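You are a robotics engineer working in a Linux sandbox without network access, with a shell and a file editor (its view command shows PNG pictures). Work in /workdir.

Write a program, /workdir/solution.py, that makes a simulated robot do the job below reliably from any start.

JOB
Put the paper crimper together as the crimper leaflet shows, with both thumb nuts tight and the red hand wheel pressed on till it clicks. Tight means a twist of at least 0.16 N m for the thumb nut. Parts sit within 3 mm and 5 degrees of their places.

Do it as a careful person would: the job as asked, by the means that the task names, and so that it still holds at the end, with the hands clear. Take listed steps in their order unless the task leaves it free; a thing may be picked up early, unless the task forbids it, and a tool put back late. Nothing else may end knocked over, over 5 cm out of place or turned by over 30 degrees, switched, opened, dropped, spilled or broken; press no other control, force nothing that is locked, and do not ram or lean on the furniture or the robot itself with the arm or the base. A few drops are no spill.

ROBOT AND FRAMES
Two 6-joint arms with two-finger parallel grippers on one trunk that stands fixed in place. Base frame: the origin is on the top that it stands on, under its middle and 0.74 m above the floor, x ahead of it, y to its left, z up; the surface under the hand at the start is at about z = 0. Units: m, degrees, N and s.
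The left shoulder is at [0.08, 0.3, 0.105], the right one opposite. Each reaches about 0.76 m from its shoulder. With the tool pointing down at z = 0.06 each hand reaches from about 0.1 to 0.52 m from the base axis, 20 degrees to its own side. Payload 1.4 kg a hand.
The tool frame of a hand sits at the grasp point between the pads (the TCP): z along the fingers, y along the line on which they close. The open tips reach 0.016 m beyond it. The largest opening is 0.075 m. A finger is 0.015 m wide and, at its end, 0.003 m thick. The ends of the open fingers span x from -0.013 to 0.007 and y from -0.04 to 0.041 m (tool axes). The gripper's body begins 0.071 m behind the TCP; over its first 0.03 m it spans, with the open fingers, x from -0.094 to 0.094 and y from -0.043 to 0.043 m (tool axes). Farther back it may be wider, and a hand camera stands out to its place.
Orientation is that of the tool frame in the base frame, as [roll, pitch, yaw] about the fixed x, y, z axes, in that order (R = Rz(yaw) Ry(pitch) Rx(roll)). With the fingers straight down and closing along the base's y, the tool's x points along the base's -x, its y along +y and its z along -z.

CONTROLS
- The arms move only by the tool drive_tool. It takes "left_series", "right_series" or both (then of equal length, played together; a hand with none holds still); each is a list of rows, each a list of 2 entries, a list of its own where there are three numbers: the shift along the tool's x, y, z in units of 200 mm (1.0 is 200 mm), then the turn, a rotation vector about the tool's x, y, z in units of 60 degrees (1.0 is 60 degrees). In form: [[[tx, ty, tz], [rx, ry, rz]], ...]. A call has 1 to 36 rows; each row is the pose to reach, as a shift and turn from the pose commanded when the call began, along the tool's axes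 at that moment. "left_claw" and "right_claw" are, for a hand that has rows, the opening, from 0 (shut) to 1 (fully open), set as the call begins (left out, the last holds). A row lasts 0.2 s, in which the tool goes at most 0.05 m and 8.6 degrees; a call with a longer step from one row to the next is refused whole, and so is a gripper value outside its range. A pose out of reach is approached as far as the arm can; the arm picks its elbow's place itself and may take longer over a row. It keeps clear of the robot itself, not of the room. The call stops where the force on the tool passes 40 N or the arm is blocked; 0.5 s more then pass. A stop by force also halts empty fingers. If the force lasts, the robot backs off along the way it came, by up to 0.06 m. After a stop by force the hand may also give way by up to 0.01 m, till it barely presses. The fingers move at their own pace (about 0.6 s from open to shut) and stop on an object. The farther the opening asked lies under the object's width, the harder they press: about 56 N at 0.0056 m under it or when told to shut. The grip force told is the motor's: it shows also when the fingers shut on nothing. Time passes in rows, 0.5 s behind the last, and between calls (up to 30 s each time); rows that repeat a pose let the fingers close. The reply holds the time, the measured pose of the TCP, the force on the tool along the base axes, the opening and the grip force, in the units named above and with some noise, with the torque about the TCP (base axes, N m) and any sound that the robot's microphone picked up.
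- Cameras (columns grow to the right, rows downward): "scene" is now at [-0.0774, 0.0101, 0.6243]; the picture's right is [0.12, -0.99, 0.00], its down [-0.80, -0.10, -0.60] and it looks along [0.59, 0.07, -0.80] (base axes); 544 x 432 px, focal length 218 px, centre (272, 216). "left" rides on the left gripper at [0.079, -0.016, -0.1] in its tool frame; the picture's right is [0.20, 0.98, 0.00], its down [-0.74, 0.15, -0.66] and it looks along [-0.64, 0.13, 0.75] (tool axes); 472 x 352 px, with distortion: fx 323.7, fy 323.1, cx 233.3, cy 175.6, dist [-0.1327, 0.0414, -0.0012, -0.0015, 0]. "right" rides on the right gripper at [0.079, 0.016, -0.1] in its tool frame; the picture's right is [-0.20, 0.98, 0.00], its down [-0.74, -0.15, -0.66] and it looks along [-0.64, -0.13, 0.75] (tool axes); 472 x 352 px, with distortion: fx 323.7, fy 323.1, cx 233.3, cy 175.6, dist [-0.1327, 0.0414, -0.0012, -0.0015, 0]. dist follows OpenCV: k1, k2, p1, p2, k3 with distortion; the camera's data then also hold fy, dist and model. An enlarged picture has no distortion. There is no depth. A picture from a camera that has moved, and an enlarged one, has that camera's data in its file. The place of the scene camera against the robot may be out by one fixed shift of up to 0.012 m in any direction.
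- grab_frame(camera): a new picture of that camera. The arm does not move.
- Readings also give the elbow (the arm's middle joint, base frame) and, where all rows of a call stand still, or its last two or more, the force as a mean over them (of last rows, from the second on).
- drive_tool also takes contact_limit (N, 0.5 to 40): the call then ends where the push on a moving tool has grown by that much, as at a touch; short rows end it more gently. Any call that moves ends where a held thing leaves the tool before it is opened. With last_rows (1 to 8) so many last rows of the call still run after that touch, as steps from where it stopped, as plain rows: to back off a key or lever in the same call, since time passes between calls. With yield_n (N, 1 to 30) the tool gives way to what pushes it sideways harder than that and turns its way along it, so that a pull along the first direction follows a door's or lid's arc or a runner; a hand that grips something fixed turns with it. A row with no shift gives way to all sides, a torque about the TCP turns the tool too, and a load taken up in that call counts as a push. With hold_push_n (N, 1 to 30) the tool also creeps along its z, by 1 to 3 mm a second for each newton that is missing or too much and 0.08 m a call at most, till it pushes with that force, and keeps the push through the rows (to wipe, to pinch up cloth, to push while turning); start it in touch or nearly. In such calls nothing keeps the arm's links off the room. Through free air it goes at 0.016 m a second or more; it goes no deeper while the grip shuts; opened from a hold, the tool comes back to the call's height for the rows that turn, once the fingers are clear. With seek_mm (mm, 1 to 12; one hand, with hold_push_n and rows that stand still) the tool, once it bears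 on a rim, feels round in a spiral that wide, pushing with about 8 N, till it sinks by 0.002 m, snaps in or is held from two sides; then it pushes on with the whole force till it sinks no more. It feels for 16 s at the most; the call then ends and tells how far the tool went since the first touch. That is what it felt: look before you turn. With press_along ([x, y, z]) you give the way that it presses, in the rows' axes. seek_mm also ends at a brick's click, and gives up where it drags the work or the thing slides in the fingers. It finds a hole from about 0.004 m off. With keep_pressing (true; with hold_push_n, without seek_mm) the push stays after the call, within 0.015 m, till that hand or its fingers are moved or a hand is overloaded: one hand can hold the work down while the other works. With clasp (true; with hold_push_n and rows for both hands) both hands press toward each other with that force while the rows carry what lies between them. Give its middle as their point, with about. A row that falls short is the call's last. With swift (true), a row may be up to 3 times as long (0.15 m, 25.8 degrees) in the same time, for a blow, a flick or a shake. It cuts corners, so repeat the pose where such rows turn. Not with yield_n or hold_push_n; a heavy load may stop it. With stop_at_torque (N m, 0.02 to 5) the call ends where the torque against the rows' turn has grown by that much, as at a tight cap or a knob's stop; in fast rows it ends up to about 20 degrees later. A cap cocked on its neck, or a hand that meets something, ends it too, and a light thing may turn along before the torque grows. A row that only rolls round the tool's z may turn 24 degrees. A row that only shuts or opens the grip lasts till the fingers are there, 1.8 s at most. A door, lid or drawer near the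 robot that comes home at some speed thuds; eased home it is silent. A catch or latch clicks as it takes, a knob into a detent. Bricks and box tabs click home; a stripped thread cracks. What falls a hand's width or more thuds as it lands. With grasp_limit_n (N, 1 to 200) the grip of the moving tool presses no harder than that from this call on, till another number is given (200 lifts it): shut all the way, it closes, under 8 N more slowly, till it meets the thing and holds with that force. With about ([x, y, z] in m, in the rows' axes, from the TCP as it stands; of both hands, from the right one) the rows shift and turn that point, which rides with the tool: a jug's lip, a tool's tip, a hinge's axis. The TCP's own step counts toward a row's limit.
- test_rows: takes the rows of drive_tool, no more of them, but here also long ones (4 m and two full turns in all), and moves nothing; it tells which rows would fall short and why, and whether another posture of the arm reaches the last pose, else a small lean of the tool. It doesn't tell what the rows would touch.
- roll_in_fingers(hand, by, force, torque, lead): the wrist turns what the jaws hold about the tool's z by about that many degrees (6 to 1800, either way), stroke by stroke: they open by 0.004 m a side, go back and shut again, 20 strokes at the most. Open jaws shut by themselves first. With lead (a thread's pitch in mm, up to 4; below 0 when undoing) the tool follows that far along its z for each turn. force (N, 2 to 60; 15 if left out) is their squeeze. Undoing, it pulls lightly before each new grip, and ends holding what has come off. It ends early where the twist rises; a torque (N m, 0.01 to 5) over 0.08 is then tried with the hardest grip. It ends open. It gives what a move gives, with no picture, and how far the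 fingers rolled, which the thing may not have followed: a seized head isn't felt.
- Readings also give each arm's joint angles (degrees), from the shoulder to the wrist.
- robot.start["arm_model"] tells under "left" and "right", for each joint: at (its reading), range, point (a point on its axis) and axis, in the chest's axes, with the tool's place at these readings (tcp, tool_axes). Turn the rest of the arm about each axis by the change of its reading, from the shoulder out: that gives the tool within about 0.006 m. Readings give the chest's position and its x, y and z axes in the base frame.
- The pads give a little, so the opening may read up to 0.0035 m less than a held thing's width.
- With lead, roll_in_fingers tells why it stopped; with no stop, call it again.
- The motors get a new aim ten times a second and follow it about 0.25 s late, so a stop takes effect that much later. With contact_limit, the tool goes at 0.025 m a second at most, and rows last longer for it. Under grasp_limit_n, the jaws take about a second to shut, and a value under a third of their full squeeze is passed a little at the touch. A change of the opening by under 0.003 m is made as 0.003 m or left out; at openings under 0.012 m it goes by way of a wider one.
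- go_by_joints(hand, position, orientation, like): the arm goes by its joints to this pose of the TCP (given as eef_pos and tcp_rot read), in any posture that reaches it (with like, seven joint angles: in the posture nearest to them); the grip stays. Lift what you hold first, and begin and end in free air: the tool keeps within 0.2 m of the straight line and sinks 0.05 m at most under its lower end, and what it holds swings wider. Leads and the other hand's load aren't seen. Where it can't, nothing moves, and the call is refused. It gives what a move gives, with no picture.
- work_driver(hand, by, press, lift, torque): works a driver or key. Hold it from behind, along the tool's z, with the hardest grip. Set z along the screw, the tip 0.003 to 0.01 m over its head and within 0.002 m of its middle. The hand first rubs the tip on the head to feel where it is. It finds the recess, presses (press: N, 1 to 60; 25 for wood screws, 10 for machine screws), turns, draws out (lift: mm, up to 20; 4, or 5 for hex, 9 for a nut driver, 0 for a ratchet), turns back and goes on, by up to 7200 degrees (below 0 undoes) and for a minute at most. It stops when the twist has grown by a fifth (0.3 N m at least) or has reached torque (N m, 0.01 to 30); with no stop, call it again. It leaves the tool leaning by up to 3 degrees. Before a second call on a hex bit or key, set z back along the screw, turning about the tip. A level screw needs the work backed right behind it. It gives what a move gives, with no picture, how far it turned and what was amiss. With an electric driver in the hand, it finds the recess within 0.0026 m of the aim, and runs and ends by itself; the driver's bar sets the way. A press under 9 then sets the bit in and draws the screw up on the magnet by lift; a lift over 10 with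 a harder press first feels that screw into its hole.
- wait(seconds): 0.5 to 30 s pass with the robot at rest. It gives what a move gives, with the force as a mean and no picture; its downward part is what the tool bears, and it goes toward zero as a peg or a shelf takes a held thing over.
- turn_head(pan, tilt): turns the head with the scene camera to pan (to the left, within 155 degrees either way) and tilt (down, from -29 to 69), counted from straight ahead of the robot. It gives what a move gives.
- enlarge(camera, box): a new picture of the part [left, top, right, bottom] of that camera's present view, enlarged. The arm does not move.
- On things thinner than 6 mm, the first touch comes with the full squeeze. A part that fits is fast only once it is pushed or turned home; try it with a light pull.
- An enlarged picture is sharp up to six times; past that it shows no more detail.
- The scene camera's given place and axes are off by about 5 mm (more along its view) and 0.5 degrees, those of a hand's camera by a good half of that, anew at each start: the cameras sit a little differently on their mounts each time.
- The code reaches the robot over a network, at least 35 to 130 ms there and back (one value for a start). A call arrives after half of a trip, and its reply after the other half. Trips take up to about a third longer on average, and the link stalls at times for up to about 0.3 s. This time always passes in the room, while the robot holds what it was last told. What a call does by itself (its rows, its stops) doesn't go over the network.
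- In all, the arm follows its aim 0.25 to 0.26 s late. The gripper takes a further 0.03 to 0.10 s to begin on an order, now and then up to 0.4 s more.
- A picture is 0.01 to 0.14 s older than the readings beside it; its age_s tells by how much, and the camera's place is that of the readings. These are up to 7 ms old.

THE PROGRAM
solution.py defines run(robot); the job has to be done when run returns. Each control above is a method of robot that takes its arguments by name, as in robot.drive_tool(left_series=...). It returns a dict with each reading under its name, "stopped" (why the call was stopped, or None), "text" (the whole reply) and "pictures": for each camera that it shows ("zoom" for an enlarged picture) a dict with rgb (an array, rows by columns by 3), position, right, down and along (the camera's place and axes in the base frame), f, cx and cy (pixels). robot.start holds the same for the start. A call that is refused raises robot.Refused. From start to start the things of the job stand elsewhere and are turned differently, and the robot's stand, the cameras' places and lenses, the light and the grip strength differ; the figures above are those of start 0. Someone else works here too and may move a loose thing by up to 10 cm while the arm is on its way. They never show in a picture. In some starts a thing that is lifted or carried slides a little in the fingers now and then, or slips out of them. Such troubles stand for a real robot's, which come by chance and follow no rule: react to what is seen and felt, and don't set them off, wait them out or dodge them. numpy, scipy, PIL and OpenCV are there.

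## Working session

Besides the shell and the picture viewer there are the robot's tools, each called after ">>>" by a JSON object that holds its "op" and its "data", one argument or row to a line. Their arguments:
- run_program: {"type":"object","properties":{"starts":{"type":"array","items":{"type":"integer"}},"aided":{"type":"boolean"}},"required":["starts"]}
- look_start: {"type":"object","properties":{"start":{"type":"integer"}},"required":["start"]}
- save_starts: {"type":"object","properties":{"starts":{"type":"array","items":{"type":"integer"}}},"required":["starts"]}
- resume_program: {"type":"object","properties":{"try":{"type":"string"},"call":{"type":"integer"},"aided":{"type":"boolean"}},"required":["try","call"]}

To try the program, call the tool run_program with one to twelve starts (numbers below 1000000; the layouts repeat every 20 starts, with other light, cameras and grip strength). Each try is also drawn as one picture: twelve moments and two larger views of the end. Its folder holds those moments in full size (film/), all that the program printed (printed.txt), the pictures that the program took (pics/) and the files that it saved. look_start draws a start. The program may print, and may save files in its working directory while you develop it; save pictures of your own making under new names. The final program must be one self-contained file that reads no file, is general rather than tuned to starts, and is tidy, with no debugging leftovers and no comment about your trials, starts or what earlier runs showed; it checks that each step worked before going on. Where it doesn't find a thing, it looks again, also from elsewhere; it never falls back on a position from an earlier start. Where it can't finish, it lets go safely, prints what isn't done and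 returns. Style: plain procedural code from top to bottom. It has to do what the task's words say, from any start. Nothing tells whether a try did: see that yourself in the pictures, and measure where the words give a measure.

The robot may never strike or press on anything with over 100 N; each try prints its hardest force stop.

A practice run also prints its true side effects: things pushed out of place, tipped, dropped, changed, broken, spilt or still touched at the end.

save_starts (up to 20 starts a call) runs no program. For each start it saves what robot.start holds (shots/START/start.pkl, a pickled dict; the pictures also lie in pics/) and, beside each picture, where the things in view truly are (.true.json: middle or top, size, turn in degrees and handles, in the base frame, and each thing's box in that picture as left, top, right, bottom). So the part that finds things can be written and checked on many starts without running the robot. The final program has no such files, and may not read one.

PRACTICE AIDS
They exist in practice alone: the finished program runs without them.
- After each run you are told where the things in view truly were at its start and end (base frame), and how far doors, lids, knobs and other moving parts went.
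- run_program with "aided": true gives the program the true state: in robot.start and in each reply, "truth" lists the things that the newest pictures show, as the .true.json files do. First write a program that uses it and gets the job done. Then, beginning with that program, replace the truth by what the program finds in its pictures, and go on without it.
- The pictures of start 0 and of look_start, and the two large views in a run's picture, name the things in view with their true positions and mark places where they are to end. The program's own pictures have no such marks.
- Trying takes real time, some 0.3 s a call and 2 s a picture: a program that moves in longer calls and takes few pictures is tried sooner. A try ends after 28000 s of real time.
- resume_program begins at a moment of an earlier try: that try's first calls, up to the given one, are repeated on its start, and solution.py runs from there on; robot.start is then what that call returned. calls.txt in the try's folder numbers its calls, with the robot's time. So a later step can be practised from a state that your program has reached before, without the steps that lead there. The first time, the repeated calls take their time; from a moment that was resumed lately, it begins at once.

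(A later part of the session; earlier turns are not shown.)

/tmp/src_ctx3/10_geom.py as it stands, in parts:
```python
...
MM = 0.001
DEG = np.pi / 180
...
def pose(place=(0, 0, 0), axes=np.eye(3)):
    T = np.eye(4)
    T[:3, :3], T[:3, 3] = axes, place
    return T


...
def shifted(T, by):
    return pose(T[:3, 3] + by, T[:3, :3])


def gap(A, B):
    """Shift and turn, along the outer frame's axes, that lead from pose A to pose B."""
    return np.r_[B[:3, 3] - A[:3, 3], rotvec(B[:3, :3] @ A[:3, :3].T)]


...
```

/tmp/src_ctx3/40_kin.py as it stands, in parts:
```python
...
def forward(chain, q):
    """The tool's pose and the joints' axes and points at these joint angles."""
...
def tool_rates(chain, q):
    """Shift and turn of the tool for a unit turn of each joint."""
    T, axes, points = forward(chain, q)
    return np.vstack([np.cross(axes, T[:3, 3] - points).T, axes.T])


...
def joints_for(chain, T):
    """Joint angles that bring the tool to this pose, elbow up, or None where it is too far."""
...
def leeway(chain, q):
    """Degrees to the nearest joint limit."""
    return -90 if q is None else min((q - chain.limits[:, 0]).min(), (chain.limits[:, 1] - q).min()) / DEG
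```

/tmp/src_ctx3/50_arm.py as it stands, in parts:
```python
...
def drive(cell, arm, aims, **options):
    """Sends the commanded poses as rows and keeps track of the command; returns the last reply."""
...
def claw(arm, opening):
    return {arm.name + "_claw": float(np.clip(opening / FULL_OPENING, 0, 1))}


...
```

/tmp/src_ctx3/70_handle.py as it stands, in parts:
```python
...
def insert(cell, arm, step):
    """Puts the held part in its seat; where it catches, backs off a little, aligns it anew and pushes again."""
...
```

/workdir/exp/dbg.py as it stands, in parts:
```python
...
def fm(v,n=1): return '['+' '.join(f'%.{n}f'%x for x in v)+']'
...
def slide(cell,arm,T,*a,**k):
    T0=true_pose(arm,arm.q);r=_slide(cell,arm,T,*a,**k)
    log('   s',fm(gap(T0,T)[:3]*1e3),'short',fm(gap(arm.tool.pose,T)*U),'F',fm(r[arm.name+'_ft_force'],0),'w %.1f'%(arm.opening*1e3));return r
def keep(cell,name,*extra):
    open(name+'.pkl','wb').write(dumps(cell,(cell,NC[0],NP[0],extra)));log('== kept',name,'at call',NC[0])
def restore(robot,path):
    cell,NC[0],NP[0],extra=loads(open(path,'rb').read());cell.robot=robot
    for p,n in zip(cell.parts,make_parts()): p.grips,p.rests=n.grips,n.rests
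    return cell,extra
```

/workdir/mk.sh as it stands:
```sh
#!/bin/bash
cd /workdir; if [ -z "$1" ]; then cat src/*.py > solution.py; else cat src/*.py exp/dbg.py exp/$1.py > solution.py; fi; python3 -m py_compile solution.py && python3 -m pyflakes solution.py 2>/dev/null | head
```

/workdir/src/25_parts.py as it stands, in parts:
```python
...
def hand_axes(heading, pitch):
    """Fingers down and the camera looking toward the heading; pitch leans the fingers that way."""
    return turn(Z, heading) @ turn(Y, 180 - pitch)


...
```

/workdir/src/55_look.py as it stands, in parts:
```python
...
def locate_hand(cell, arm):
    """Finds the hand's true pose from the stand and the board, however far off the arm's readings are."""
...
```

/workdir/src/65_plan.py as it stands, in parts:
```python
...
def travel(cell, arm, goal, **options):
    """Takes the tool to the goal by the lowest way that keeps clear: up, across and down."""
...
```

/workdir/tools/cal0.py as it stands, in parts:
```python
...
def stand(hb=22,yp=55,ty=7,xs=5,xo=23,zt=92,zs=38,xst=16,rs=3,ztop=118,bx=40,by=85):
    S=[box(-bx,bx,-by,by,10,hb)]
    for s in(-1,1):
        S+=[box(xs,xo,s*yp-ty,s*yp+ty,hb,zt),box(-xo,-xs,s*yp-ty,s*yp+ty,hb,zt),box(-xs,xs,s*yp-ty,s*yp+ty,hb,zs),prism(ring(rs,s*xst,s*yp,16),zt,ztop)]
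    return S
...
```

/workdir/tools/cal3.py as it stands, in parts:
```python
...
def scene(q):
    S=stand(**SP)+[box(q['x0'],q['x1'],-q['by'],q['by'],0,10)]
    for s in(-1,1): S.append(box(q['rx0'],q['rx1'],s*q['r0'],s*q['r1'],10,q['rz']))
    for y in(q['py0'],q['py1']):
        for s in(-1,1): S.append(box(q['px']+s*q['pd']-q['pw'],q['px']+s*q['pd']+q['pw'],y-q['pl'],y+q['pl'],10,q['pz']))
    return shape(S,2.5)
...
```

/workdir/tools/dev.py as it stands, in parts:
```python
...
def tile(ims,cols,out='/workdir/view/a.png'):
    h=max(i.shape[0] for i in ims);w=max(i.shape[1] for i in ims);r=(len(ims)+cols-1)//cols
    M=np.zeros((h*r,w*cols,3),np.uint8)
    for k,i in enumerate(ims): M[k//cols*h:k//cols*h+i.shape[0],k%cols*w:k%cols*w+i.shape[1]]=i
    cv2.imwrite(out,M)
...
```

```bash
cd /workdir && cat exp/dbg.py tools/dev.py tools/st.py; ls exp; cat exp/e13.py; grep -n "def insert" -A45 /tmp/src_ctx3/70_handle.py
```

```text
import pickle, time
np.set_printoptions(precision=2,suppress=True,linewidth=170)
U=np.r_[[1000]*3,[57.3]*3]
def draw(view,things,others=(),s=1.25):
    im=cv2.resize(np.ascontiguousarray(view.rgb[:,:,::-1]).astype(np.uint8),None,fx=s,fy=s,interpolation=cv2.INTER_CUBIC)
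    for th in things:
        l=outline(view,th,others)
        for (u,v),r in zip(l.uv*s,l.rim): im[int(v),int(u)]=(0,0,255) if r else (255,0,0);im[int(v),int(u)-1]=(0,255,255)
    return im
PICS=[];NP=[0];LAST=[None]
def log(*a):
    print(*a)
def fm(v,n=1): return '['+' '.join(f'%.{n}f'%x for x in v)+']'
_call=call;NC=[0]
def call(cell,control,**k):
    r=_call(cell,control,**k);NC[0]+=1;LAST[0]=r
    if control=='enlarge':
        p=dict(r['pictures']['zoom']);p['rgb']=cv2.imencode('.jpg',p['rgb'],[1,96,cv2.IMWRITE_JPEG_SAMPLING_FACTOR,cv2.IMWRITE_JPEG_SAMPLING_FACTOR_444])[1];PICS.append(p);del PICS[:-6]
    if r.get('stopped') or r.get('sound') or 'microphone' in r.get('text','') or 'heard' in r.get('text',''): log('   !',NC[0],control,r.get('stopped'),[l for l in r['text'].split('\n') if 'micro' in l or 'heard' in l or 'sound' in l])
    return r
_photo=photo;VIEWS=[]
def photo(*a):
    v=_photo(*a);VIEWS.append(v);del VIEWS[:-3];return v
import io
FORMS={id(v):k for k,v in list(globals().items()) if isinstance(v,Record)}
FORMS.update({id(f):'%s[%d]'%(n,i) for n in('FINGERS','KNUCKLES') for i,f in enumerate(globals()[n])});FORMS.update({id(f):'PALMS[%d]'%k for k,f in PALMS.items()})
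def dumps(cell,x):
    class P(pickle.Pickler):
        def persistent_id(s,o): return 'None' if o is cell.robot or (isinstance(o,Record) and hasattr(o,'chroma')) else FORMS.get(id(o))
    f=io.BytesIO();P(f).dump(x);return f.getvalue()
def loads(b):
    class P(pickle.Unpickler):
        def persistent_load(s,n): return eval(n)
    return P(io.BytesIO(b)).load()
_look=look
def look(cell,arm,part,points,*a):
    T0=true_pose(arm,arm.q);P0=part.frame.pose;t=time.time()
    st=dumps(cell,(cell,arm,part,points,a));del PICS[:]
    ok=_look(cell,arm,part,points,*a);NP[0]+=1;pickle.dump((st,PICS),open('L%03d.pkl'%NP[0],'wb'));o=surroundings(cell)
    sp=[support([v],[part.thing],o) for v in VIEWS];ss=support(VIEWS[:2],cell.fixture,o)
    W=inverse(cell.stand.pose)@world(part.frame)
    log(' L%d c%d'%(NP[0],NC[0]),part.name[:5],'ok' if ok else 'FAIL','sup',' '.join('%.2f/%d'%x for x in sp+[ss]),'dT',fm(gap(T0,arm.tool.pose)*U),'dP',fm(own_gap(P0,part.frame.pose)*U),'at',fm(gap(np.eye(4),W)*U))
    ims=[draw(v,cell.fixture+[part.thing],o,1.25) for v in VIEWS];h=min(i.shape[0] for i in ims)
    cv2.imwrite('L%03d.jpg'%NP[0],np.hstack([i[(i.shape[0]-h)//2:][:h] for i in ims]))
    return ok
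_nudge=nudge
def nudge(cell,arm,key,miss,tol,**k):
    q=arm.q;T=true_pose(arm,q)@key;_nudge(cell,arm,key,miss,tol,**k)
    log('   n',fm(miss*U),'got',fm(own_gap(T,true_pose(arm,arm.q)@key)*U),'dq',fm((arm.q-q)/DEG))
_slide=slide
def slide(cell,arm,T,*a,**k):
    T0=true_pose(arm,arm.q);r=_slide(cell,arm,T,*a,**k)
    log('   s',fm(gap(T0,T)[:3]*1e3),'short',fm(gap(arm.tool.pose,T)*U),'F',fm(r[arm.name+'_ft_force'],0),'w %.1f'%(arm.opening*1e3));return r
def keep(cell,name,*extra):
    open(name+'.pkl','wb').write(dumps(cell,(cell,NC[0],NP[0],extra)));log('== kept',name,'at call',NC[0])
def restore(robot,path):
    cell,NC[0],NP[0],extra=loads(open(path,'rb').read());cell.robot=robot
    for p,n in zip(cell.parts,make_parts()): p.grips,p.rests=n.grips,n.rests
    return cell,extra
import sys,pickle,glob,time
for _f in sorted(glob.glob('/workdir/src/[1-8]*.py')): exec(compile(open(_f).read(),_f,'exec'))
np.set_printoptions(precision=2,suppress=True,linewidth=170)
U=np.r_[[1000]*3,[57.3]*3]
def toolpose(rd,h): return pose(rd[h+'_eef_pos'],Rotation.from_euler('xyz',rd[h+'_tcp_rot'],degrees=True).as_matrix())
def draw(view,things,others=(),s=1.25):
    im=cv2.resize(np.ascontiguousarray(view.rgb[:,:,::-1]).astype(np.uint8),None,fx=s,fy=s,interpolation=cv2.INTER_CUBIC)
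    for th in things:
        l=outline(view,th,others)
        for (u,v),r in zip(l.uv*s,l.rim): im[int(v),int(u)]=(0,0,255) if r else (255,0,0);im[int(v),int(u)-1]=(0,255,255)
    return im
def tile(ims,cols,out='/workdir/view/a.png'):
    h=max(i.shape[0] for i in ims);w=max(i.shape[1] for i in ims);r=(len(ims)+cols-1)//cols
    M=np.zeros((h*r,w*cols,3),np.uint8)
    for k,i in enumerate(ims): M[k//cols*h:k//cols*h+i.shape[0],k%cols*w:k%cols*w+i.shape[1]]=i
    cv2.imwrite(out,M)
import json
class Mosaic:
    """fake robot: enlarge from a 6x mosaic"""
    def __init__(s,n):
        s.cell,M,s.full=pickle.load(open(f'/workdir/runs/010_start{n}/mosaic.pkl','rb'))
        f=s.full;s.big=cv2.resize(f['rgb'],None,fx=6,fy=6,interpolation=cv2.INTER_CUBIC);s.n=0
        for b,p in M:
            k=6*f['f']/p['f'];A=np.array([[k,0,6*f['cx']-k*p['cx']+.5*k-.5],[0,k,6*f['cy']-k*p['cy']+.5*k-.5]])
            w=cv2.warpAffine(p['rgb'],A,s.big.shape[1::-1],flags=cv2.INTER_CUBIC);m=cv2.erode(cv2.warpAffine(np.ones(p['rgb'].shape[:2],np.uint8),A,s.big.shape[1::-1]),np.ones((7,7)))>0
            s.big[m]=w[m]
        c=s.cell;c.robot=s;c.parts=make_parts();c.board=frame(c.stand.pose);c.fixture=[(form,c.stand) for form in (STAND,MAT,STUDS,RAILS,PEGS)]
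        for a in c.arms: a.touching=False
        pass;c.room=[(form,c.stand) for form in (RISERS,BOARD,TABLE,LEAFLET)]+c.room[-1:]
        s.truth=json.load(open(glob.glob(f'/workdir/shots/{n}/pics/*scene.true.json')[0]))['things']
    def enlarge(s,camera,box):
        s.n+=1;p=dict(s.full);k=544/(box[2]-box[0]);c=s.big[6*box[1]:6*box[3],6*box[0]:6*box[2]]
        p['rgb']=cv2.resize(c,None,fx=k/6,fy=k/6,interpolation=cv2.INTER_AREA if k<6 else cv2.INTER_CUBIC);p['f']*=k;p['cx']=(p['cx']-box[0])*k;p['cy']=(p['cy']-box[1])*k
        return {'pictures':{'zoom':p}}
import io
def loads(b):
    class P(pickle.Unpickler):
        def persistent_load(s,n): return eval(n)
    return P(io.BytesIO(b)).load()
def fm(v,n=1): return '['+' '.join(f'%.{n}f'%x for x in v)+']'
VIEWS=[];_photo=photo
def photo(*a):
    v=_photo(*a);VIEWS.append(v);del VIEWS[:-3];return v
class Replay:
    def __init__(s,pics): s.pics=list(pics)
    def enlarge(s,**k):
        p=dict(s.pics.pop(0));p['rgb']=cv2.imdecode(p['rgb'],1);return {'pictures':{'zoom':p}}
def relook(d,k):
    st,pics=pickle.load(open(f'/workdir/runs/{d}/L{k:03d}.pkl','rb'));cell,arm,part,points,a=loads(st);cell.robot=Replay(pics)
    T0=true_pose(arm,arm.q);P0=part.frame.pose;ok=look(cell,arm,part,points,*a);o=surroundings(cell)
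    sp=[support([v],[part.thing],o) for v in VIEWS]+[support(VIEWS[:2],cell.fixture,o)];W=inverse(cell.stand.pose)@world(part.frame)
    print(d[-7:],k,part.name[:5],'ok' if ok else 'FAIL',' '.join('%.2f/%d'%x for x in sp),'dT',fm(gap(T0,arm.tool.pose)*U),'dP',fm(own_gap(P0,part.frame.pose)*U),'at',fm(gap(np.eye(4),W)*U))
    return cell,arm,part
import sys,cv2,numpy as np
d=sys.argv[1];ims=[cv2.imread(f'{d}/L{int(k):03d}.jpg') for k in sys.argv[2:]]
w=max(i.shape[1] for i in ims);cv2.imwrite('/workdir/view/a.png',np.vstack([np.pad(i,((0,0),(0,w-i.shape[1]),(0,0))) for i in ims]))
base.py
dbg.py
e1.py
e10.py
e11.py
e12.py
e13.py
e2.py
e3.py
e4.py
e5.py
e6.py
e7.py
e8.py
e9.py
def tr(r):
    o=''
    for t in r.get('truth',{}).get('things',[]) if isinstance(r.get('truth'),dict) else r.get('truth',[]):
        if t['name'] in('hand wheel','crimper stand'): o+=' %s %s %.0f'%(t['name'][-5:],fm(np.array(t['centre'])*1e3,0),t['yaw'])
    return o
def tau(arm,r): return tool_rates(arm.chain,arm.q).T@-np.r_[r[arm.name+'_ft_force'],r[arm.name+'_wrist_torque']]
def run(robot):
    cell,(part,step)=restore(robot,'/workdir/runs/021_start18/w1.pkl');left,arm=cell.arms
    G=cell.stand.pose@pose(np.array([-8,10,110])*MM,hand_axes(-90,30))@pose(-16*MM*Z)
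    print(travel(cell,left,shifted(G,.015*Z),**claw(left,0)));left.touching=True;slide(cell,left,G)
    for a,D,ds in((left,-Z,(4,8,12,16)),(arm,Y,(0,4,8))):
        q0=a.q;T=a.reading;A=[];B=[]
        for d in ds:
            r=drive(cell,a,[shifted(T,D*d*MM)]*4);lag=joints_for(a.chain,a.command)-a.q
            print(a.name,d,'F',fm(r[a.name+'_ft_force']),'lag',fm(lag/DEG),'tau',fm(tau(a,r),2),'k',fm(tau(a,r)/lag,0),'dx',fm(gap(T,a.reading)*U))
    keep(cell,'w2',part,step)
    r=drive(cell,arm,[arm.command]*8,hold_push_n=10,press_along=list(arm.reading[:3,:3].T@Y));print([l for l in r['text'].split('\n') if l[:5] not in('left_','right','chest')])
150:def insert(cell, arm, step):
151-    """Puts the held part in its seat; where it catches, backs off a little, aligns it anew and pushes again."""
152-    part, height = arm.held, step.entry + GAP
153-    if not travel(cell, arm, seat_of(cell, step, height + 0.012) @ inverse(part.frame.pose)):
154-        return False
155-    for _ in range(6):
156-        if not align(cell, arm, step, height):
157-            return False
158-        push(cell, arm, step)
159-        if not holds(arm):
160-            return False
161-        look_at_fit(cell, arm, step)
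162-        if height_of(cell, step, part) < 2 * MM:
163-            return True
164-        height = min(height_of(cell, step, part), step.entry) + GAP
165-        slide(cell, arm, shifted(arm.tool.pose, -GAP * cell.stand.pose[:3, :3] @ step.way))
166-    return False
```

```bash
cd /workdir && for e in e7 e10 e11 e12; do echo "#### $e"; cat exp/$e.py; done; ls runs; tail -c 2500 runs/022_start18/printed.txt
```

```text
#### e7
def run(robot):
    cell=make_cell(robot)
    ok=find_board(cell,robot.start['pictures']['scene'])
    for arm in cell.arms: learn_mount(cell,arm);park(cell,arm)
    uv=pixels(cell.lenses['scene'],carry(inverse(cell.eye.pose)@cell.stand.pose,box(-200,170,-330,330,10,10)))
    lo,hi=uv.min(0).astype(int),uv.max(0).astype(int);M=[]
    for x in range(lo[0],hi[0],88):
        for y in range(lo[1],hi[1],69):
            b=[int(x),int(y),int(x+91),int(y+72)];M.append((b,dict(robot.enlarge(camera='scene',box=b)['pictures']['zoom'])))
    full=dict(robot.grab_frame(camera='scene')['pictures']['scene'])
    cell.robot=None;pickle.dump((cell,M,full),open('mosaic.pkl','wb'));print(ok,len(M))
#### e10
def twist(cell,arm,centre,by,sink,pace=6,**o):
    T=true_pose(arm,arm.q);n=int(abs(by)/pace)+1
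    path=[readings_for(arm,pose(centre-sink*Z*min(1,(k+1)/n),turn(Z,by*(k+1)/n))@pose(-centre)@T) for k in range(n)]
    r=follow(cell,arm,[within_limits(arm,q) for q in path],**o)
    e=gap(arm.tool.pose,true_pose(arm,path[-1]))
    log('  tw',by,'z %.1f'%(arm.tool.pose[2,3]*1e3),'short',fm(e*U),'F',fm(r[arm.name+'_ft_force'],0),'M',fm(r[arm.name+'_wrist_torque'],2),'w %.1f'%(arm.opening*1e3),'lee %.0f'%min(leeway(arm.chain,q) for q in path));return r
def run(robot):
    cell,(part,step)=restore(robot,'/workdir/runs/014_start18/n1.pkl');arm=cell.arms[1];c=seat_of(cell,step)[:3,3]
    for k in range(16):
        arm.touching=True;r=twist(cell,arm,c,-90,.001,stop_at_torque=.1,grasp_limit_n=12)
        if r['stopped']: break
        set_opening(cell,arm,.036);arm.touching=False
        follow(cell,arm,[readings_for(arm,pose(c+.0005*Z,turn(Z,a))@pose(-c)@arm.tool.pose) for a in np.arange(7.5,91,7.5)]);set_opening(cell,arm,0)
    keep(cell,'n2',part,step);print(k,r['text'][:600])
    drive(cell,arm,[arm.command]*4,grasp_limit_n=200,**claw(arm,0))
    C=arm.command;T0=arm.tool.pose;o=''
    for a in list(range(1,10))+list(range(10,50,3)):
        r=drive(cell,arm,[pose(c,turn(Z,-a))@pose(-c)@C]*3)
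        o+='%d:%.1f,%.2f '%(a,-gap(T0,arm.tool.pose)[5]/DEG,r['left_wrist_torque'][2])
    print(o,r['left_grip_force'])
#### e11
def tr(r,c):
    o=[0,0,0,0,0]
    for t in r.get('truth',{}).get('things',[]) if isinstance(r.get('truth'),dict) else r.get('truth',[]):
        if t['name']=='thumb nut' and np.linalg.norm(np.array(t['centre'])-c)<.03: o[:2]=t['centre'][2]*1e3,t['yaw']
        if t['name']=='crimper stand': o[2:]=*np.array(t['centre'][:2])*1e3,t['yaw']
    return o
def run(robot):
    cell,(part,step)=restore(robot,'/workdir/runs/014_start18/n1.pkl');arm=cell.arms[1];c=seat_of(cell,step)[:3,3]
    d=c-arm.chain.points[0];rad=np.arctan2(d[1],d[0])/DEG
    G=grips(0,26,(4,),-4,12)[11].pose;z=.121
    H=lambda a,z: pose(np.r_[c[:2],z],turn(Z,rad+a))@G
    arm.held=None;a0=45;t=[121,0,0,0,-90]
    for k in range(18):
        keep(cell,'m%d'%k,part,step,z)
        set_opening(cell,arm,.036);arm.touching=False
        follow(cell,arm,[readings_for(arm,H(a,z)) for a in np.linspace(a0,45,int(abs(45-a0)/7.5)+2)[1:]])
        e0=gap(arm.tool.pose,H(45,z));a0=-45
        set_opening(cell,arm,0);arm.touching=True
        for seg in ([np.arange(40,-46,-5)] if t[0]>117.5 else np.arange(42,-46,-3).reshape(-1,3)):
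            path=[readings_for(arm,H(a,z-.0003)) for a in seg]
            r=follow(cell,arm,path) if len(seg)>3 else drive(cell,arm,[forward(arm.chain,q+np.sign(q-arm.q)*FRICTION)[0] for q in path+path[-1:]*2])
            e=gap(arm.tool.pose,H(seg[-1],z));t=tr(r,c)
            log(k,seg[-1],'short',fm(e*U),'F',fm(r['left_ft_force'],0),'M',fm(r['left_wrist_torque'],2),'w %.1f'%(arm.opening*1e3),fm(t,0))
            if abs(t[4]+90)>6 or abs(e[5])>20*DEG: return
        z=max(z-.00033,.117)
#### e12
def tr(r):
    o=''
    for t in r.get('truth',{}).get('things',[]) if isinstance(r.get('truth'),dict) else r.get('truth',[]):
        if t['name'] in('hand wheel','crimper stand','driving roller'): o+=' %s %s %.0f'%(t['name'][-5:],fm(np.array(t['centre'])*1e3,0),t['yaw'])
    return o
def run(robot):
    cell,(part,step,z)=restore(robot,'/workdir/runs/019_start18/m16.pkl');cell.arms.reverse();arm=cell.arms[0]
    part.frame.parent=cell.stand;part.frame.pose=pose(step.seat);part.placed=True
    set_opening(cell,arm,.04);slide(cell,arm,shifted(arm.tool.pose,Z*.03));arm.touching=False;park(cell,arm);survey(cell)
    step=make_steps()[7];part=[p for p in cell.parts if p.name==step.name][0]
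    way=choose(cell,step,[part]);arm=way.arm;print(arm.name,way.cost,fm(gap(np.eye(4),part.frame.pose@way.take.twin@way.grip.pose)*U),way.take.opening)
    if not take(cell,way): return
    step.twin=way.put.twin
    travel(cell,arm,seat_of(cell,step,step.entry+GAP+.012)@inverse(part.frame.pose))
    align(cell,arm,step,step.entry+GAP);print(tr(call(cell,'wait',seconds=.5)))
    keep(cell,'w0',part,step)
    push(cell,arm,step);look_at_fit(cell,arm,step);print(tr(LAST[0]))
    keep(cell,'w1',part,step)
    for f in(5,10,15,20,25):
        r=drive(cell,arm,[arm.command]*8,hold_push_n=f,press_along=list(arm.reading[:3,:3].T@Y));print(f,fm(r['right_ft_force']),fm(arm.tool.pose[:3,3]*1e3),tr(r),r['text'].split('\n')[-3:]);arm.command=arm.reading
002_start0
003_start1
003_start10
003_start13
003_start14
003_start15
003_start16
003_start18
003_start2
003_start4
003_start6
003_start7
003_start9
004_start8
005_start8
006_start11
006_start12
006_start23
006_start5
007_start3
007_start8
008_start3
008_start9
009_start1
009_start10
009_start12
009_start13
009_start15
009_start18
009_start4
010_start1
010_start10
010_start12
010_start13
010_start14
010_start15
010_start16
010_start18
010_start4
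010_start6
011_start18
012_start16
012_start18
013_start12
013_start16
013_start18
014_start18
015_start18
016_start18
017_start18
018_start18
019_start18
020_start18
021_start18
022_start18
True
   s [-0.8 -2.6 -13.8] short [0.8 -2.9 -3.3 -0.5 -0.5 -0.3] F [2 -1 5] w 0.0
left 4 F [2.6 -1.3 5.0] lag [0.1 0.1 0.9 -0.9 -0.0 -0.0] tau [0.28 1.37 2.09 0.82 -0.03 0.10] k [178 1123 136 -49 496 -540] dx [0.2 0.5 0.2 0.0 -0.0 0.1]
left 8 F [3.6 -1.8 7.7] lag [-0.0 0.2 1.6 -1.7 -0.0 -0.1] tau [0.38 2.19 3.18 1.22 0.04 0.14] k [-5691 530 116 -42 -956 -136] dx [-0.2 0.1 0.1 -0.1 -0.1 0.0]
left 12 F [3.2 -0.5 9.9] lag [0.0 0.7 1.9 -2.0 0.0 -0.1] tau [0.61 2.86 3.56 1.05 -0.04 0.12] k [1050 248 108 -30 -58 -78] dx [-0.2 0.2 -0.2 -0.4 -0.4 0.1]
left 16 F [3.1 -0.4 12.0] lag [0.0 1.2 2.1 -2.3 0.0 -0.1] tau [0.59 3.55 4.23 1.19 0.04 0.15] k [725 174 113 -30 58 -129] dx [-0.3 0.4 -0.4 -0.6 -0.7 0.1]
right 0 F [0.5 -2.4 0.3] lag [0.1 0.0 -0.0 -0.1 -0.1 0.1] tau [0.62 0.12 -0.07 -0.03 -0.13 0.11] k [370 228 3446 11 107 71] dx [0.3 -0.7 -0.2 -0.1 -0.0 -0.1]
right 4 F [-0.2 -5.2 1.2] lag [0.8 0.4 -0.2 -1.0 0.4 0.9] tau [1.04 0.35 -0.37 -0.22 -0.03 0.10] k [78 57 128 13 -4 6] dx [0.1 -0.4 -0.2 -0.1 0.0 -0.0]
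right 8 F [-0.7 -9.5 2.9] lag [1.3 0.7 -0.4 -1.7 0.8 1.7] tau [1.92 1.05 -0.36 -0.18 0.09 0.19] k [83 82 54 6 7 7] dx [-0.1 0.0 -0.3 -0.2 0.0 -0.0]
== kept w2 at call 604
['time_s: 935.2', 'head pan, tilt: [7.7, 52.1]']
```

View /workdir/start0/pics/000_scene.png

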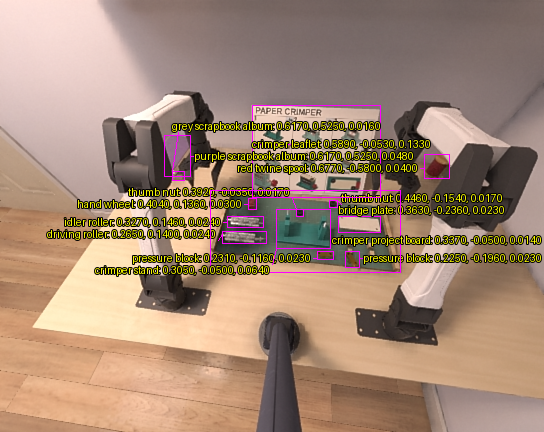

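```bash
cd /workdir && export OMP_NUM_THREADS=1 OPENBLAS_NUM_THREADS=1 && cat > exp/e14.py <<'EOF'
def tr(r):
    o=''
    for t in r.get('truth',{}).get('things',[]) if isinstance(r.get('truth'),dict) else r.get('truth',[]):
        if t['name'] in('hand wheel','crimper stand'): o+=' %s %s %.0f'%(t['name'][-5:],fm(np.array(t['centre'])*1e3,0),t['yaw'])
    return o
K=np.array([80,80,80,10,10,10])
def lean(cell,a,F):
    q0=joints_for(a.chain,a.command);q1=a.q+tool_rates(a.chain,a.q)[:3].T@F/K
    r=drive(cell,a,[forward(a.chain,q0+(q1-q0)*min(1,k/6))[0] for k in range(1,9)])
    print(a.name[0],fm(F,0),'F',fm(r[a.name+'_ft_force'],0),'M',fm(r[a.name+'_wrist_torque'],1),'lag',fm((q1-a.q)/DEG,0),'dx',fm(gap(a.T0,a.reading)*U),tr(r))
    return r
def run(robot):
    cell,(part,step)=restore(robot,'/workdir/runs/021_start18/w1.pkl');left,arm=cell.arms
    G=cell.stand.pose@pose(np.array([0,62,55])*MM,hand_axes(-90,55))@pose(np.array([5.8,0,-16])*MM)
    print(travel(cell,left,shifted(G,.02*Y),**claw(left,.024)),leeway(left.chain,left.q));locate_hand(cell,left);left.touching=True;slide(cell,left,G)
    keep(cell,'w3',part,step)
    left.T0,arm.T0=left.reading,arm.reading
    for a,f in((left,-6),(left,-12),(arm,10),(arm,16),(arm,20),(arm,24),(left,-17),(arm,28),(arm,31),(arm,34)):
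        r=lean(cell,a,f*Y)
        if 'click' in r['text'] or r['stopped']: print([l for l in r['text'].split('\n') if l[:5] not in('left_','right','chest')],list(r));break
    for a,f in((arm,15),(left,0),(arm,0)): lean(cell,a,f*Y)
EOF
./mk.sh e14
```

```text
(no output)
```

>>> {"op": "resume_program", "data": {
  "try": "021_start18",
  "call": 595,
  "aided": true
}}

```text
start 18: the program ran to its end; ended at 950 s after 16 calls; force stops 0; side effects: crimper board is still touched; pc stand is still touched; pc knob is still touched; picture: runs/023_start18/film.png
truly, at the start (base frame, m): driving roller middle [0.265, 0.24, 0.024], turned 12.0 degrees; idler roller middle [0.327, 0.246, 0.024], turned -4.0 degrees; pressure block middle [0.269, -0.096, 0.024], turned -90.0 degrees; pressure block middle [0.269, -0.162, 0.024], turned -90.0 degrees; bridge plate middle [0.363, -0.136, 0.023], turned -90.0 degrees; thumb nut middle [0.442, -0.015, 0.017], turned 46.0 degrees; thumb nut middle [0.382, -0.013, 0.017], turned -51.0 degrees; hand wheel middle [0.404, 0.236, 0.03], turned -180.0 degrees; crimper stand middle [0.305, 0.05, 0.064], turned -90.0 degrees; crimper project board middle [0.337, 0.05, 0.014], turned -90.0 degrees; crimper leaflet middle [0.577, 0.05, 0.133], turned -90.0 degrees; red twine spool middle [0.677, -0.48, 0.04], turned 90.0 degrees; green twine spool middle [0.637, -0.56, 0.04], turned 90.0 degrees; purple scrapbook album middle [0.617, 0.625, 0.048], turned -95.0 degrees; grey scrapbook album middle [0.617, 0.625, 0.016], turned -87.0 degrees
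truly, at the end (base frame, m): driving roller middle [0.305, 0.041, 0.046], turned 180.0 degrees; idler roller middle [0.305, 0.05, 0.073], turned 0.0 degrees; pressure block middle [0.305, 0.106, 0.091], turned -90.0 degrees; pressure block middle [0.306, -0.005, 0.091], turned -90.0 degrees; bridge plate middle [0.306, 0.05, 0.107], turned -89.0 degrees; thumb nut middle [0.322, 0.106, 0.117], turned 59.0 degrees; thumb nut middle [0.382, -0.012, 0.017], turned -51.0 degrees; hand wheel middle [0.305, -0.033, 0.045], turned 128.0 degrees; crimper stand middle [0.305, 0.05, 0.064], turned -90.0 degrees; crimper project board middle [0.337, 0.051, 0.014], turned -90.0 degrees; crimper leaflet middle [0.577, 0.05, 0.133], turned -90.0 degrees
True 35.702484158765316
   s [1.0 -23.9 2.4] short [1.1 -2.9 1.4 -0.8 0.1 -0.4] F [1 3 0] w 23.9
== kept w3 at call 598
l [-0 -6 -0] F [1 4 -0] M [-0.1 -0.1 -0.1] lag [1 -0 -0 -2 -4 -0] dx [0.1 -0.7 0.3 -0.1 -0.1 -0.0]  wheel [306 -34 44] 129 stand [305 50 64] -90
l [-0 -12 -0] F [2 11 -1] M [0.0 0.0 -0.1] lag [2 -0 -1 -4 -8 0] dx [-0.1 -1.5 1.0 -0.3 -0.1 -0.2]  wheel [306 -34 44] 129 stand [305 50 64] -90
r [0 10 0] F [-0 -10 2] M [-0.2 -0.0 0.1] lag [2 -0 -1 -5 -4 0] dx [0.1 0.6 0.8 0.1 -0.1 0.2]  wheel [306 -34 44] 128 stand [305 50 64] -90
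r [0 16 0] F [-0 -15 2] M [-0.3 -0.0 0.2] lag [3 -0 -2 -8 -7 -0] dx [-0.4 1.6 1.5 0.3 -0.2 0.4]  wheel [306 -34 44] 128 stand [305 50 64] -90
r [0 20 0] F [0 -20 0] M [-0.4 0.0 0.3] lag [3 -0 -2 -10 -9 -0] dx [-0.6 2.4 1.7 0.4 -0.3 0.5]  wheel [306 -34 44] 128 stand [305 50 64] -90
r [0 24 0] F [1 -23 3] M [-0.7 0.1 0.3] lag [4 -1 -3 -12 -11 -0] dx [-0.6 3.1 2.1 0.5 -0.4 0.6]  wheel [306 -34 45] 128 stand [305 50 64] -90
l [-0 -17 -0] F [-2 15 -2] M [0.0 -0.0 -0.2] lag [3 -0 -1 -5 -12 0] dx [-0.5 -2.6 1.4 -0.5 -0.3 -0.6]  wheel [305 -34 45] 128 stand [305 50 64] -90
r [0 28 0] F [-2 -28 2] M [-0.6 -0.0 0.2] lag [5 -1 -3 -14 -12 -0] dx [-0.9 3.9 2.5 0.6 -0.5 0.8]  wheel [305 -34 45] 128 stand [305 50 64] -90
r [0 31 0] F [-3 -30 -1] M [-0.3 -0.1 0.1] lag [5 -1 -4 -15 -14 -0] dx [-1.2 4.4 2.8 0.7 -0.6 1.0]  wheel [305 -33 45] 128 stand [305 50 64] -90
r [0 34 0] F [2 -33 -0] M [-0.2 0.1 0.2] lag [6 -1 -4 -17 -15 -0] dx [-1.3 5.1 3.3 0.8 -0.7 1.1]  wheel [305 -33 45] 128 stand [305 50 64] -90
r [0 15 0] F [-0 -17 2] M [-0.1 -0.0 0.0] lag [3 -0 -2 -8 -7 0] dx [-0.9 2.3 1.5 0.3 -0.4 0.7]  wheel [305 -33 45] 128 stand [305 50 64] -90
l [0 0 0] F [-1 1 -1] M [-0.1 -0.0 -0.0] lag [0 -0 0 -0 -1 0] dx [0.0 0.1 -0.2 0.1 -0.3 -0.3]  wheel [305 -33 45] 128 stand [305 50 64] -90
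r [0 0 0] F [1 -4 2] M [-0.1 0.0 0.0] lag [0 0 -0 -0 -0 0] dx [-0.6 0.1 0.1 -0.1 -0.2 0.3]  wheel [305 -33 45] 128 stand [305 50 64] -90
```

```bash
cd /workdir && grep -h '!' runs/*/printed.txt | cut -c1-200 | sort | uniq -c | sort -rn | head -20; ls runs/023_start18 runs/023_start18/film runs/023_start18/pics; tail -25 runs/023_start18/calls.txt | cut -c1-200; python3 -c "
import json,glob
d=json.load(open(glob.glob('shots/18/pics/*scene.true.json')[0]))
print([k for k in d]);
for t in d['things']:
    if t['name'] in('hand wheel','driving roller','crimper stand'): print(t)
for k in d:
    if k!='things': print(k,d[k])
"; cut -c1-260 runs/021_start18/printed.txt | tail -30
```

```text
      1    ! 600 drive_tool stopped in row 8 (right hand): the force on the tool passed its limit at 40 N (the readings are from after the stop); the commanded pose is now the measured one []
      1    ! 461 drive_tool stopped in row 9 (left hand): the held thing left the tool; the commanded pose is now the measured one []
      1    ! 408 drive_tool stopped in row 6 (left hand): the torque grew by the amount asked; the commanded pose is now the measured one []
runs/023_start18:
calls.txt
film
film.png
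pics
printed.txt
solution.py
w3.pkl

runs/023_start18/film:
00_913s.png
01_913s.png
02_913s.png
03_913s.png
04_913s.png
05_913s.png
06_950s.png
07_950s.png
08_950s.png
09_950s.png
10_950s.png
11_950s.png

runs/023_start18/pics:
655_zoom.json
655_zoom.png
657_zoom.json
657_zoom.png
587 904.2 s drive_tool
588 905.8 s drive_tool
589 906.9 s wait
590 908.5 s drive_tool
591 910.7 s drive_tool
592 912.8 s drive_tool
593 912.8 s enlarge
594 913.0 s enlarge
595 912.7 s enlarge
596 919.3 s drive_tool
597 919.4 s enlarge
598 922.0 s drive_tool
599 924.2 s drive_tool
600 926.4 s drive_tool
601 928.6 s drive_tool
602 930.8 s drive_tool
603 932.9 s drive_tool
604 935.1 s drive_tool
605 937.3 s drive_tool
606 939.5 s drive_tool
607 941.6 s drive_tool
608 943.8 s drive_tool
609 946.0 s drive_tool
610 948.2 s drive_tool
611 950.4 s drive_tool
['time_s', 'things']
{'name': 'driving roller', 'centre': [0.265, 0.24, 0.024], 'size': [0.027, 0.027, 0.142], 'yaw': 12.0, 'tilt': 90, 'foot_top_z': [0.01, 0.037], 'box': [195, 236, 238, 248]}
{'name': 'hand wheel', 'centre': [0.404, 0.236, 0.03], 'size': [0.039, 0.039, 0.02], 'yaw': -180.0, 'tilt': 90, 'foot_top_z': [0.009, 0.05], 'box': [224, 203, 233, 214]}
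{'name': 'crimper stand', 'centre': [0.305, 0.05, 0.064], 'size': [0.17, 0.08, 0.108], 'yaw': -90.0, 'tilt': 0, 'foot_top_z': [0.01, 0.118], 'box': [248, 214, 303, 253]}
time_s 0.0
   n [0.2 0.6 -0.2 2.0 -3.2 -0.8] got [0.4 0.1 0.5 0.0 -0.5 0.2] dq [0.1 -0.1 -0.0 0.0 0.1 -0.5]
   n [-0.1 0.5 -0.7 1.9 -2.8 -1.0] got [-0.4 -0.2 -0.3 -0.1 1.0 -0.7] dq [-0.0 0.0 0.0 -0.1 0.3 1.4]
 L70 c573 hand  ok sup 0.88/51 0.65/56 0.73/84 0.69/276 dT [0.0 -0.3 -0.1 -0.1 0.0 -0.1] dP [0.2 -0.1 -0.2 -0.8 -0.0 -0.1] at [0.0 -96.1 46.1 -3.0 3.8 0.1]
   n [-0.0 1.1 0.1 3.0 -3.8 -0.1] got [-0.1 -0.0 -0.1 -0.0 0.1 0.0] dq [-0.0 0.1 -0.1 0.2 -0.1 -0.2]
   n [0.0 1.1 0.2 3.0 -3.9 -0.1] got [0.3 -0.1 0.2 0.0 -0.5 0.1] dq [0.0 -0.1 0.1 -0.1 0.1 -0.4]
   n [-0.3 1.2 -0.1 3.0 -3.4 -0.2] got [-0.2 0.1 -0.0 0.0 0.4 -0.2] dq [-0.1 0.0 -0.0 -0.0 -0.1 0.7]
   n [-0.1 1.1 -0.1 3.0 -3.9 0.0] got [0.1 0.1 -0.1 -0.0 0.1 0.0] dq [0.0 0.1 -0.1 0.1 -0.0 -0.0]
   n [-0.2 1.0 -0.0 3.0 -3.9 0.0] got [0.0 0.1 0.2 0.1 -0.0 -0.1] dq [0.1 -0.1 0.1 -0.2 0.1 0.2]
   n [-0.2 0.9 -0.2 2.9 -3.9 0.1] got [-0.1 -0.0 0.0 0.0 0.0 -0.0] dq [0.0 -0.0 0.0 -0.0 0.0 0.0]
 L71 c582 hand  ok sup 0.80/50 0.65/56 0.73/86 0.67/288 dT [-0.3 0.0 0.1 -0.0 0.0 0.0] dP [-0.1 0.3 0.2 0.4 -0.0 0.1] at [-0.3 -95.6 46.6 -2.5 3.9 0.0]
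   n [0.3 0.6 -0.5 2.5 -3.9 -0.0] got [-0.7 -0.1 -0.0 -0.0 0.7 -0.4] dq [0.0 -0.0 0.0 0.0 -0.0 0.8]
   n [1.0 0.7 -0.5 2.6 -4.7 0.4] got [0.7 -0.1 0.2 -0.1 -0.8 0.3] dq [0.1 -0.1 -0.0 0.1 0.2 -1.0]
   n [0.3 0.9 -0.6 2.6 -3.8 0.0] got [0.8 -0.1 -0.5 -0.2 0.0 -0.2] dq [-0.0 0.1 -0.1 -0.0 0.2 0.3]
   n [-0.4 1.0 -0.2 2.8 -3.9 0.2] got [-0.2 0.2 0.1 0.0 0.6 -0.4] dq [-0.0 0.0 0.0 -0.1 -0.0 0.8]
   n [-0.3 0.8 -0.2 2.8 -4.5 0.6] got [0.2 0.1 0.2 0.0 -0.0 -0.0] dq [-0.1 -0.0 -0.0 -0.0 0.0 0.0]
   n [-0.4 0.7 -0.4 2.7 -4.4 0.6] got [-0.1 -0.0 -0.1 -0.1 0.1 0.0] dq [-0.0 0.0 -0.1 0.2 -0.1 -0.2]
 oller [306 41 46] -180 wheel [306 -42 48] 154 stand [305 50 64] -90
== kept w0 at call 589
   n [0.0 7.0 0.0 0.0 0.0 0.0] got [-0.3 4.7 -1.9 -1.1 -1.5 0.2] dq [1.6 -0.0 0.0 -0.8 2.1 0.1]
   s [0.1 10.1 0.5] short [0.5 5.6 1.4 1.5 -0.2 0.8] F [2 -3 4] w 37.8
   s [0.5 10.0 1.4] short [0.3 9.7 1.8 1.5 -0.4 0.8] F [0 -10 7] w 37.8
 L72 c595 hand  ok sup 0.98/51 0.68/55 0.71/83 0.79/270 dT [-0.1 -0.5 -0.3 -0.2 0.1 -0.2] dP [-0.3 -0.6 -0.4 0.8 0.0 -0.1] at [-0.5 -87.5 42.8 -0.9 0.4 -1.2]
 oller [305 41 46] -180 wheel [305 -34 45] 141 stand [305 50 64] -90
== kept w1 at call 595
5 [1.7 -7.6 5.2] [300.1 -45.6 42.2]  oller [305 41 46] -180 wheel [306 -34 45] 141 stand [305 50 64] -90 ['chest position: [-0.0, -0.0, 0.105]', 'chest axes: [[1.0, 0.0, 0.0], [0.0, 1.0, 0.0], [0.0, 0.0, 1.0]]', 'head pan, tilt: [7.7, 52.1]']
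10 [-0.4 -13.4 5.0] [299.8 -45.0 41.9]  oller [305 41 46] -180 wheel [306 -34 45] 141 stand [305 50 64] -90 ['chest position: [-0.0, -0.0, 0.105]', 'chest axes: [[1.0, 0.0, 0.0001], [0.0, 1.0, 0.0], [-0.0001, 0.0, 1.0]]', 'head pan, tilt: [7.7, 52.1]']
15 [-0.5 -19.3 6.5] [299.6 -44.6 41.7]  oller [305 41 46] 179 wheel [306 -34 45] 141 stand [305 50 64] -90 ['chest position: [-0.0, -0.0, 0.105]', 'chest axes: [[1.0, 0.0, 0.0001], [0.0, 1.0, 0.0], [-0.0001, 0.0, 1.0]]', 'head pan, tilt: [7.7, 52.1]']
20 [-3.9 -24.2 7.4] [299.6 -43.7 41.6]  oller [305 42 46] 179 wheel [306 -33 45] 141 stand [305 51 64] -90 ['chest position: [-0.0, -0.0, 0.105]', 'chest axes: [[1.0, 0.0, 0.0001], [0.0, 1.0, 0.0], [-0.0001, 0.0, 1.0]]', 'head pan, tilt: [7.7, 52.1]']
   ! 600 drive_tool stopped in row 8 (right hand): the force on the tool passed its limit at 40 N (the readings are from after the stop); the commanded pose is now the measured one []
25 [1.0 -1.1 0.4] [300.0 -34.9 42.3]  oller [306 52 46] -180 wheel [306 -23 45] 143 stand [306 61 64] -90 ['head pan, tilt: [7.7, 52.1]', 'stops so far: 1, the hardest at 40 N', 'stopped in row 8 (right hand): the force on the tool passed its limit at 40 N (th
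```

View /workdir/runs/023_start18/film.png

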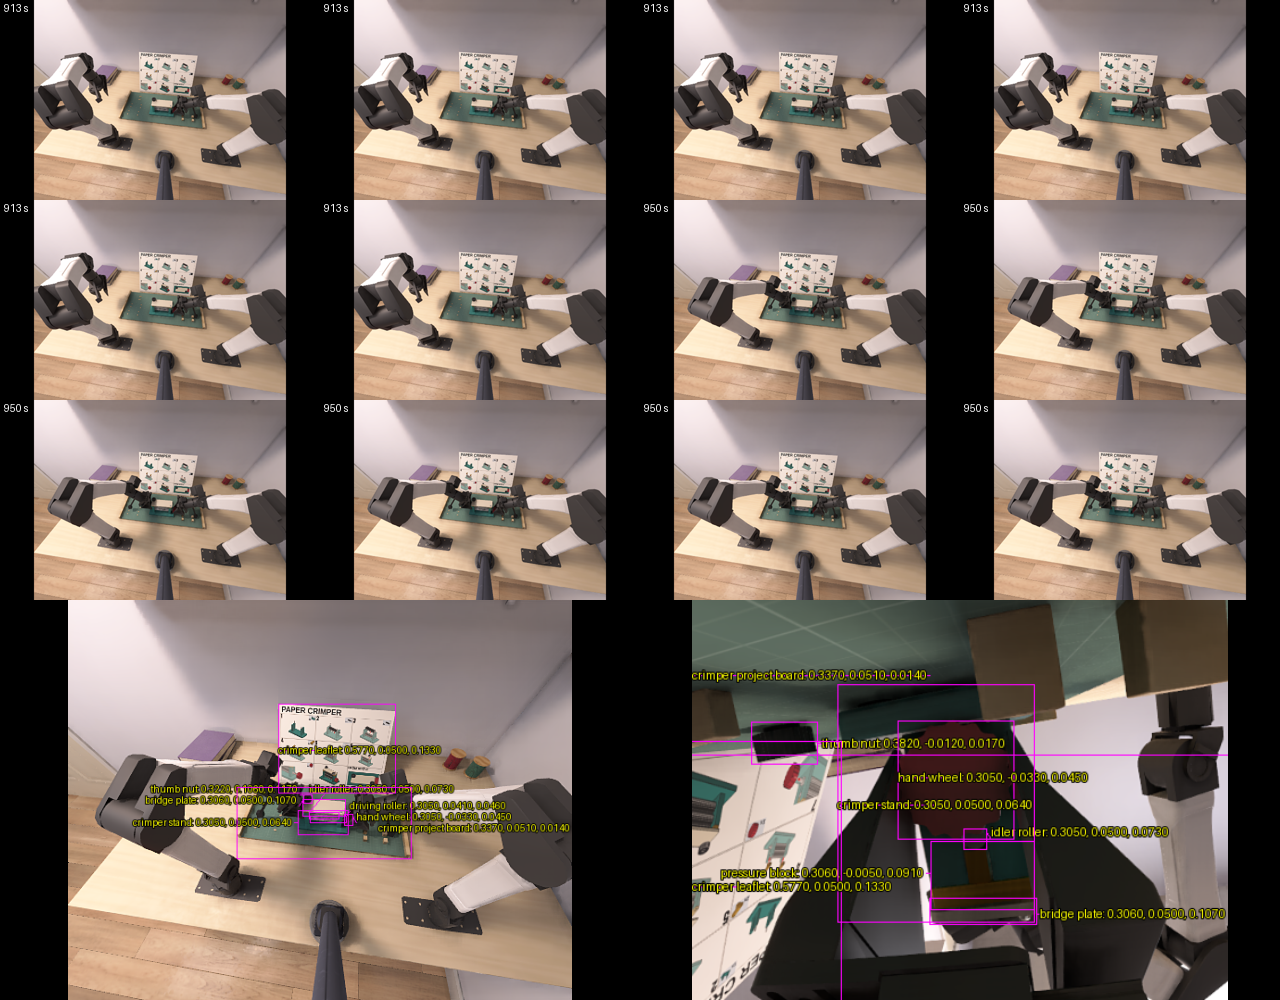

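```bash
cd /workdir && export OMP_NUM_THREADS=1 OPENBLAS_NUM_THREADS=1 && ls runs/021_start18/ | tr '\n' ' '; cat > /tmp/a.py <<'EOF'
import sys;sys.path.insert(0,'/workdir/tools')
from dev import *
ims=[]
for k,j in((62,1),(63,1),(64,2),(65,2),(71,2),(72,2)):
    st,pics=pickle.load(open(f'/workdir/runs/021_start18/L{k:03d}.pkl','rb'))
    im=cv2.imdecode(pics[j]['rgb'],1)[:,:,::-1];im=(255*(im/255.)**.7).astype(np.uint8);ims.append(im[:352,:472] if j==1 else im[40:392,36:508])
tile(ims,3)
EOF
python3 /tmp/a.py
```

```text
L061.jpg L061.pkl L062.jpg L062.pkl L063.jpg L063.pkl L064.jpg L064.pkl L065.jpg L065.pkl L066.jpg L066.pkl L067.jpg L067.pkl L068.jpg L068.pkl L069.jpg L069.pkl L070.jpg L070.pkl L071.jpg L071.pkl L072.jpg L072.pkl calls.txt film film.png pics printed.txt solution.py w0.pkl w1.pkl 
```

View /workdir/view/a.png

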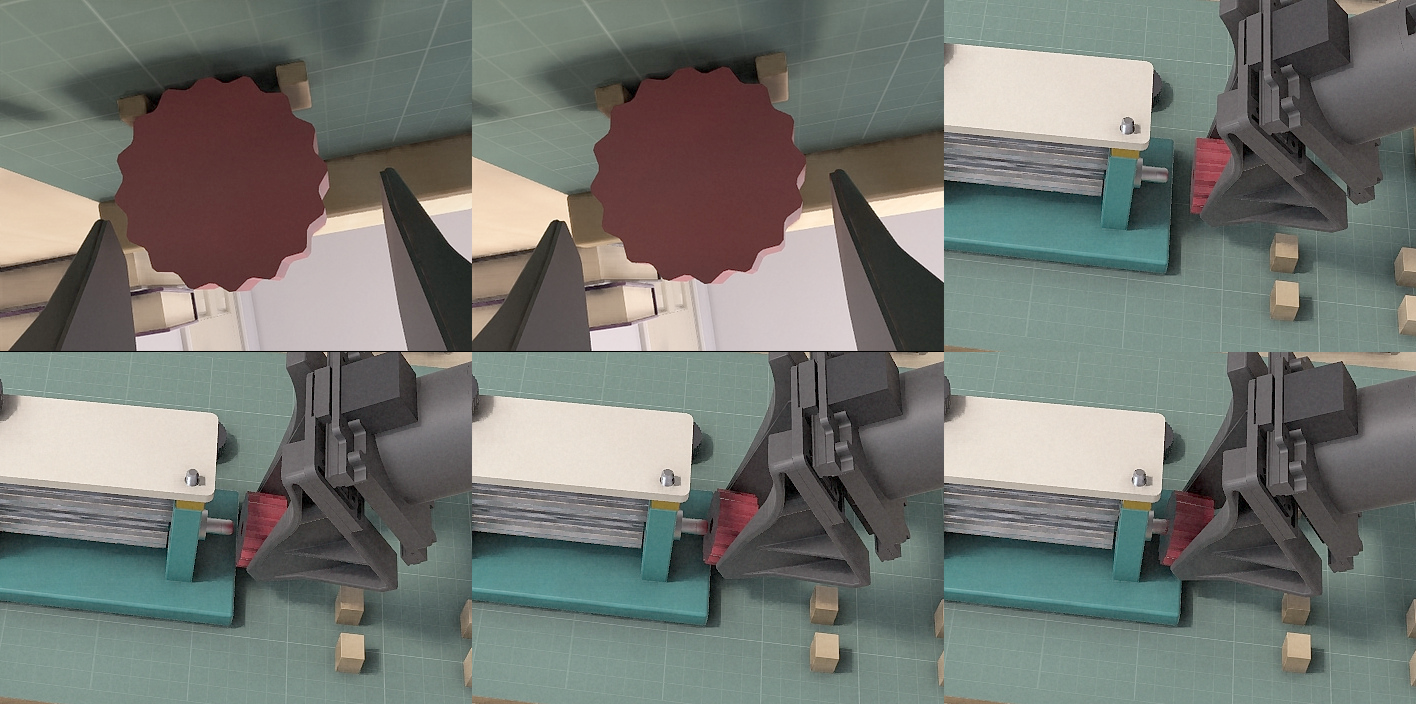

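```bash
cd /workdir && export OMP_NUM_THREADS=1 OPENBLAS_NUM_THREADS=1 && cat > /tmp/a.py <<'EOF'
import sys;sys.path.insert(0,'/workdir/tools')
from dev import *
ims=[]
for k,j in((64,2),(71,2),(72,2)):
    st,pics=pickle.load(open(f'/workdir/runs/021_start18/L{k:03d}.pkl','rb'))
    im=cv2.imdecode(pics[j]['rgb'],1)[:,:,::-1];im=(255*(im/255.)**.7).astype(np.uint8);ims.append(cv2.resize(im[160:280,195:335],None,fx=3.3,fy=3.3,interpolation=cv2.INTER_CUBIC))
    print(pics[j]['f'])
for k in (64,71,72):
    im=cv2.imread(f'/workdir/runs/021_start18/L{k:03d}.jpg');print(im.shape);ims.append(im[20:416,650:1112])
tile(ims,3)
EOF
python3 /tmp/a.py; ls runs/00[2-6]*/ | head -60 | tr '\n' ' '
```

```text
1279.5
1279.5
1279.5
(439, 1860, 3)
(439, 1860, 3)
(439, 1860, 3)
runs/002_start0/: calls.txt film film.png pics printed.txt solution.py  runs/003_start1/: calls.txt film film.png pics printed.txt solution.py  runs/003_start10/: calls.txt film film.png pics printed.txt solution.py  runs/003_start13/: calls.txt film film.png pics printed.txt solution.py  runs/003_start14/: calls.txt film film.png pics printed.txt solution.py  runs/003_start15/: calls.txt film film.png pics printed.txt solution.py  runs/003_start16/: calls.txt film film.png pics printed.txt solution.py  runs/003_start18/: calls.txt film film.png 
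```

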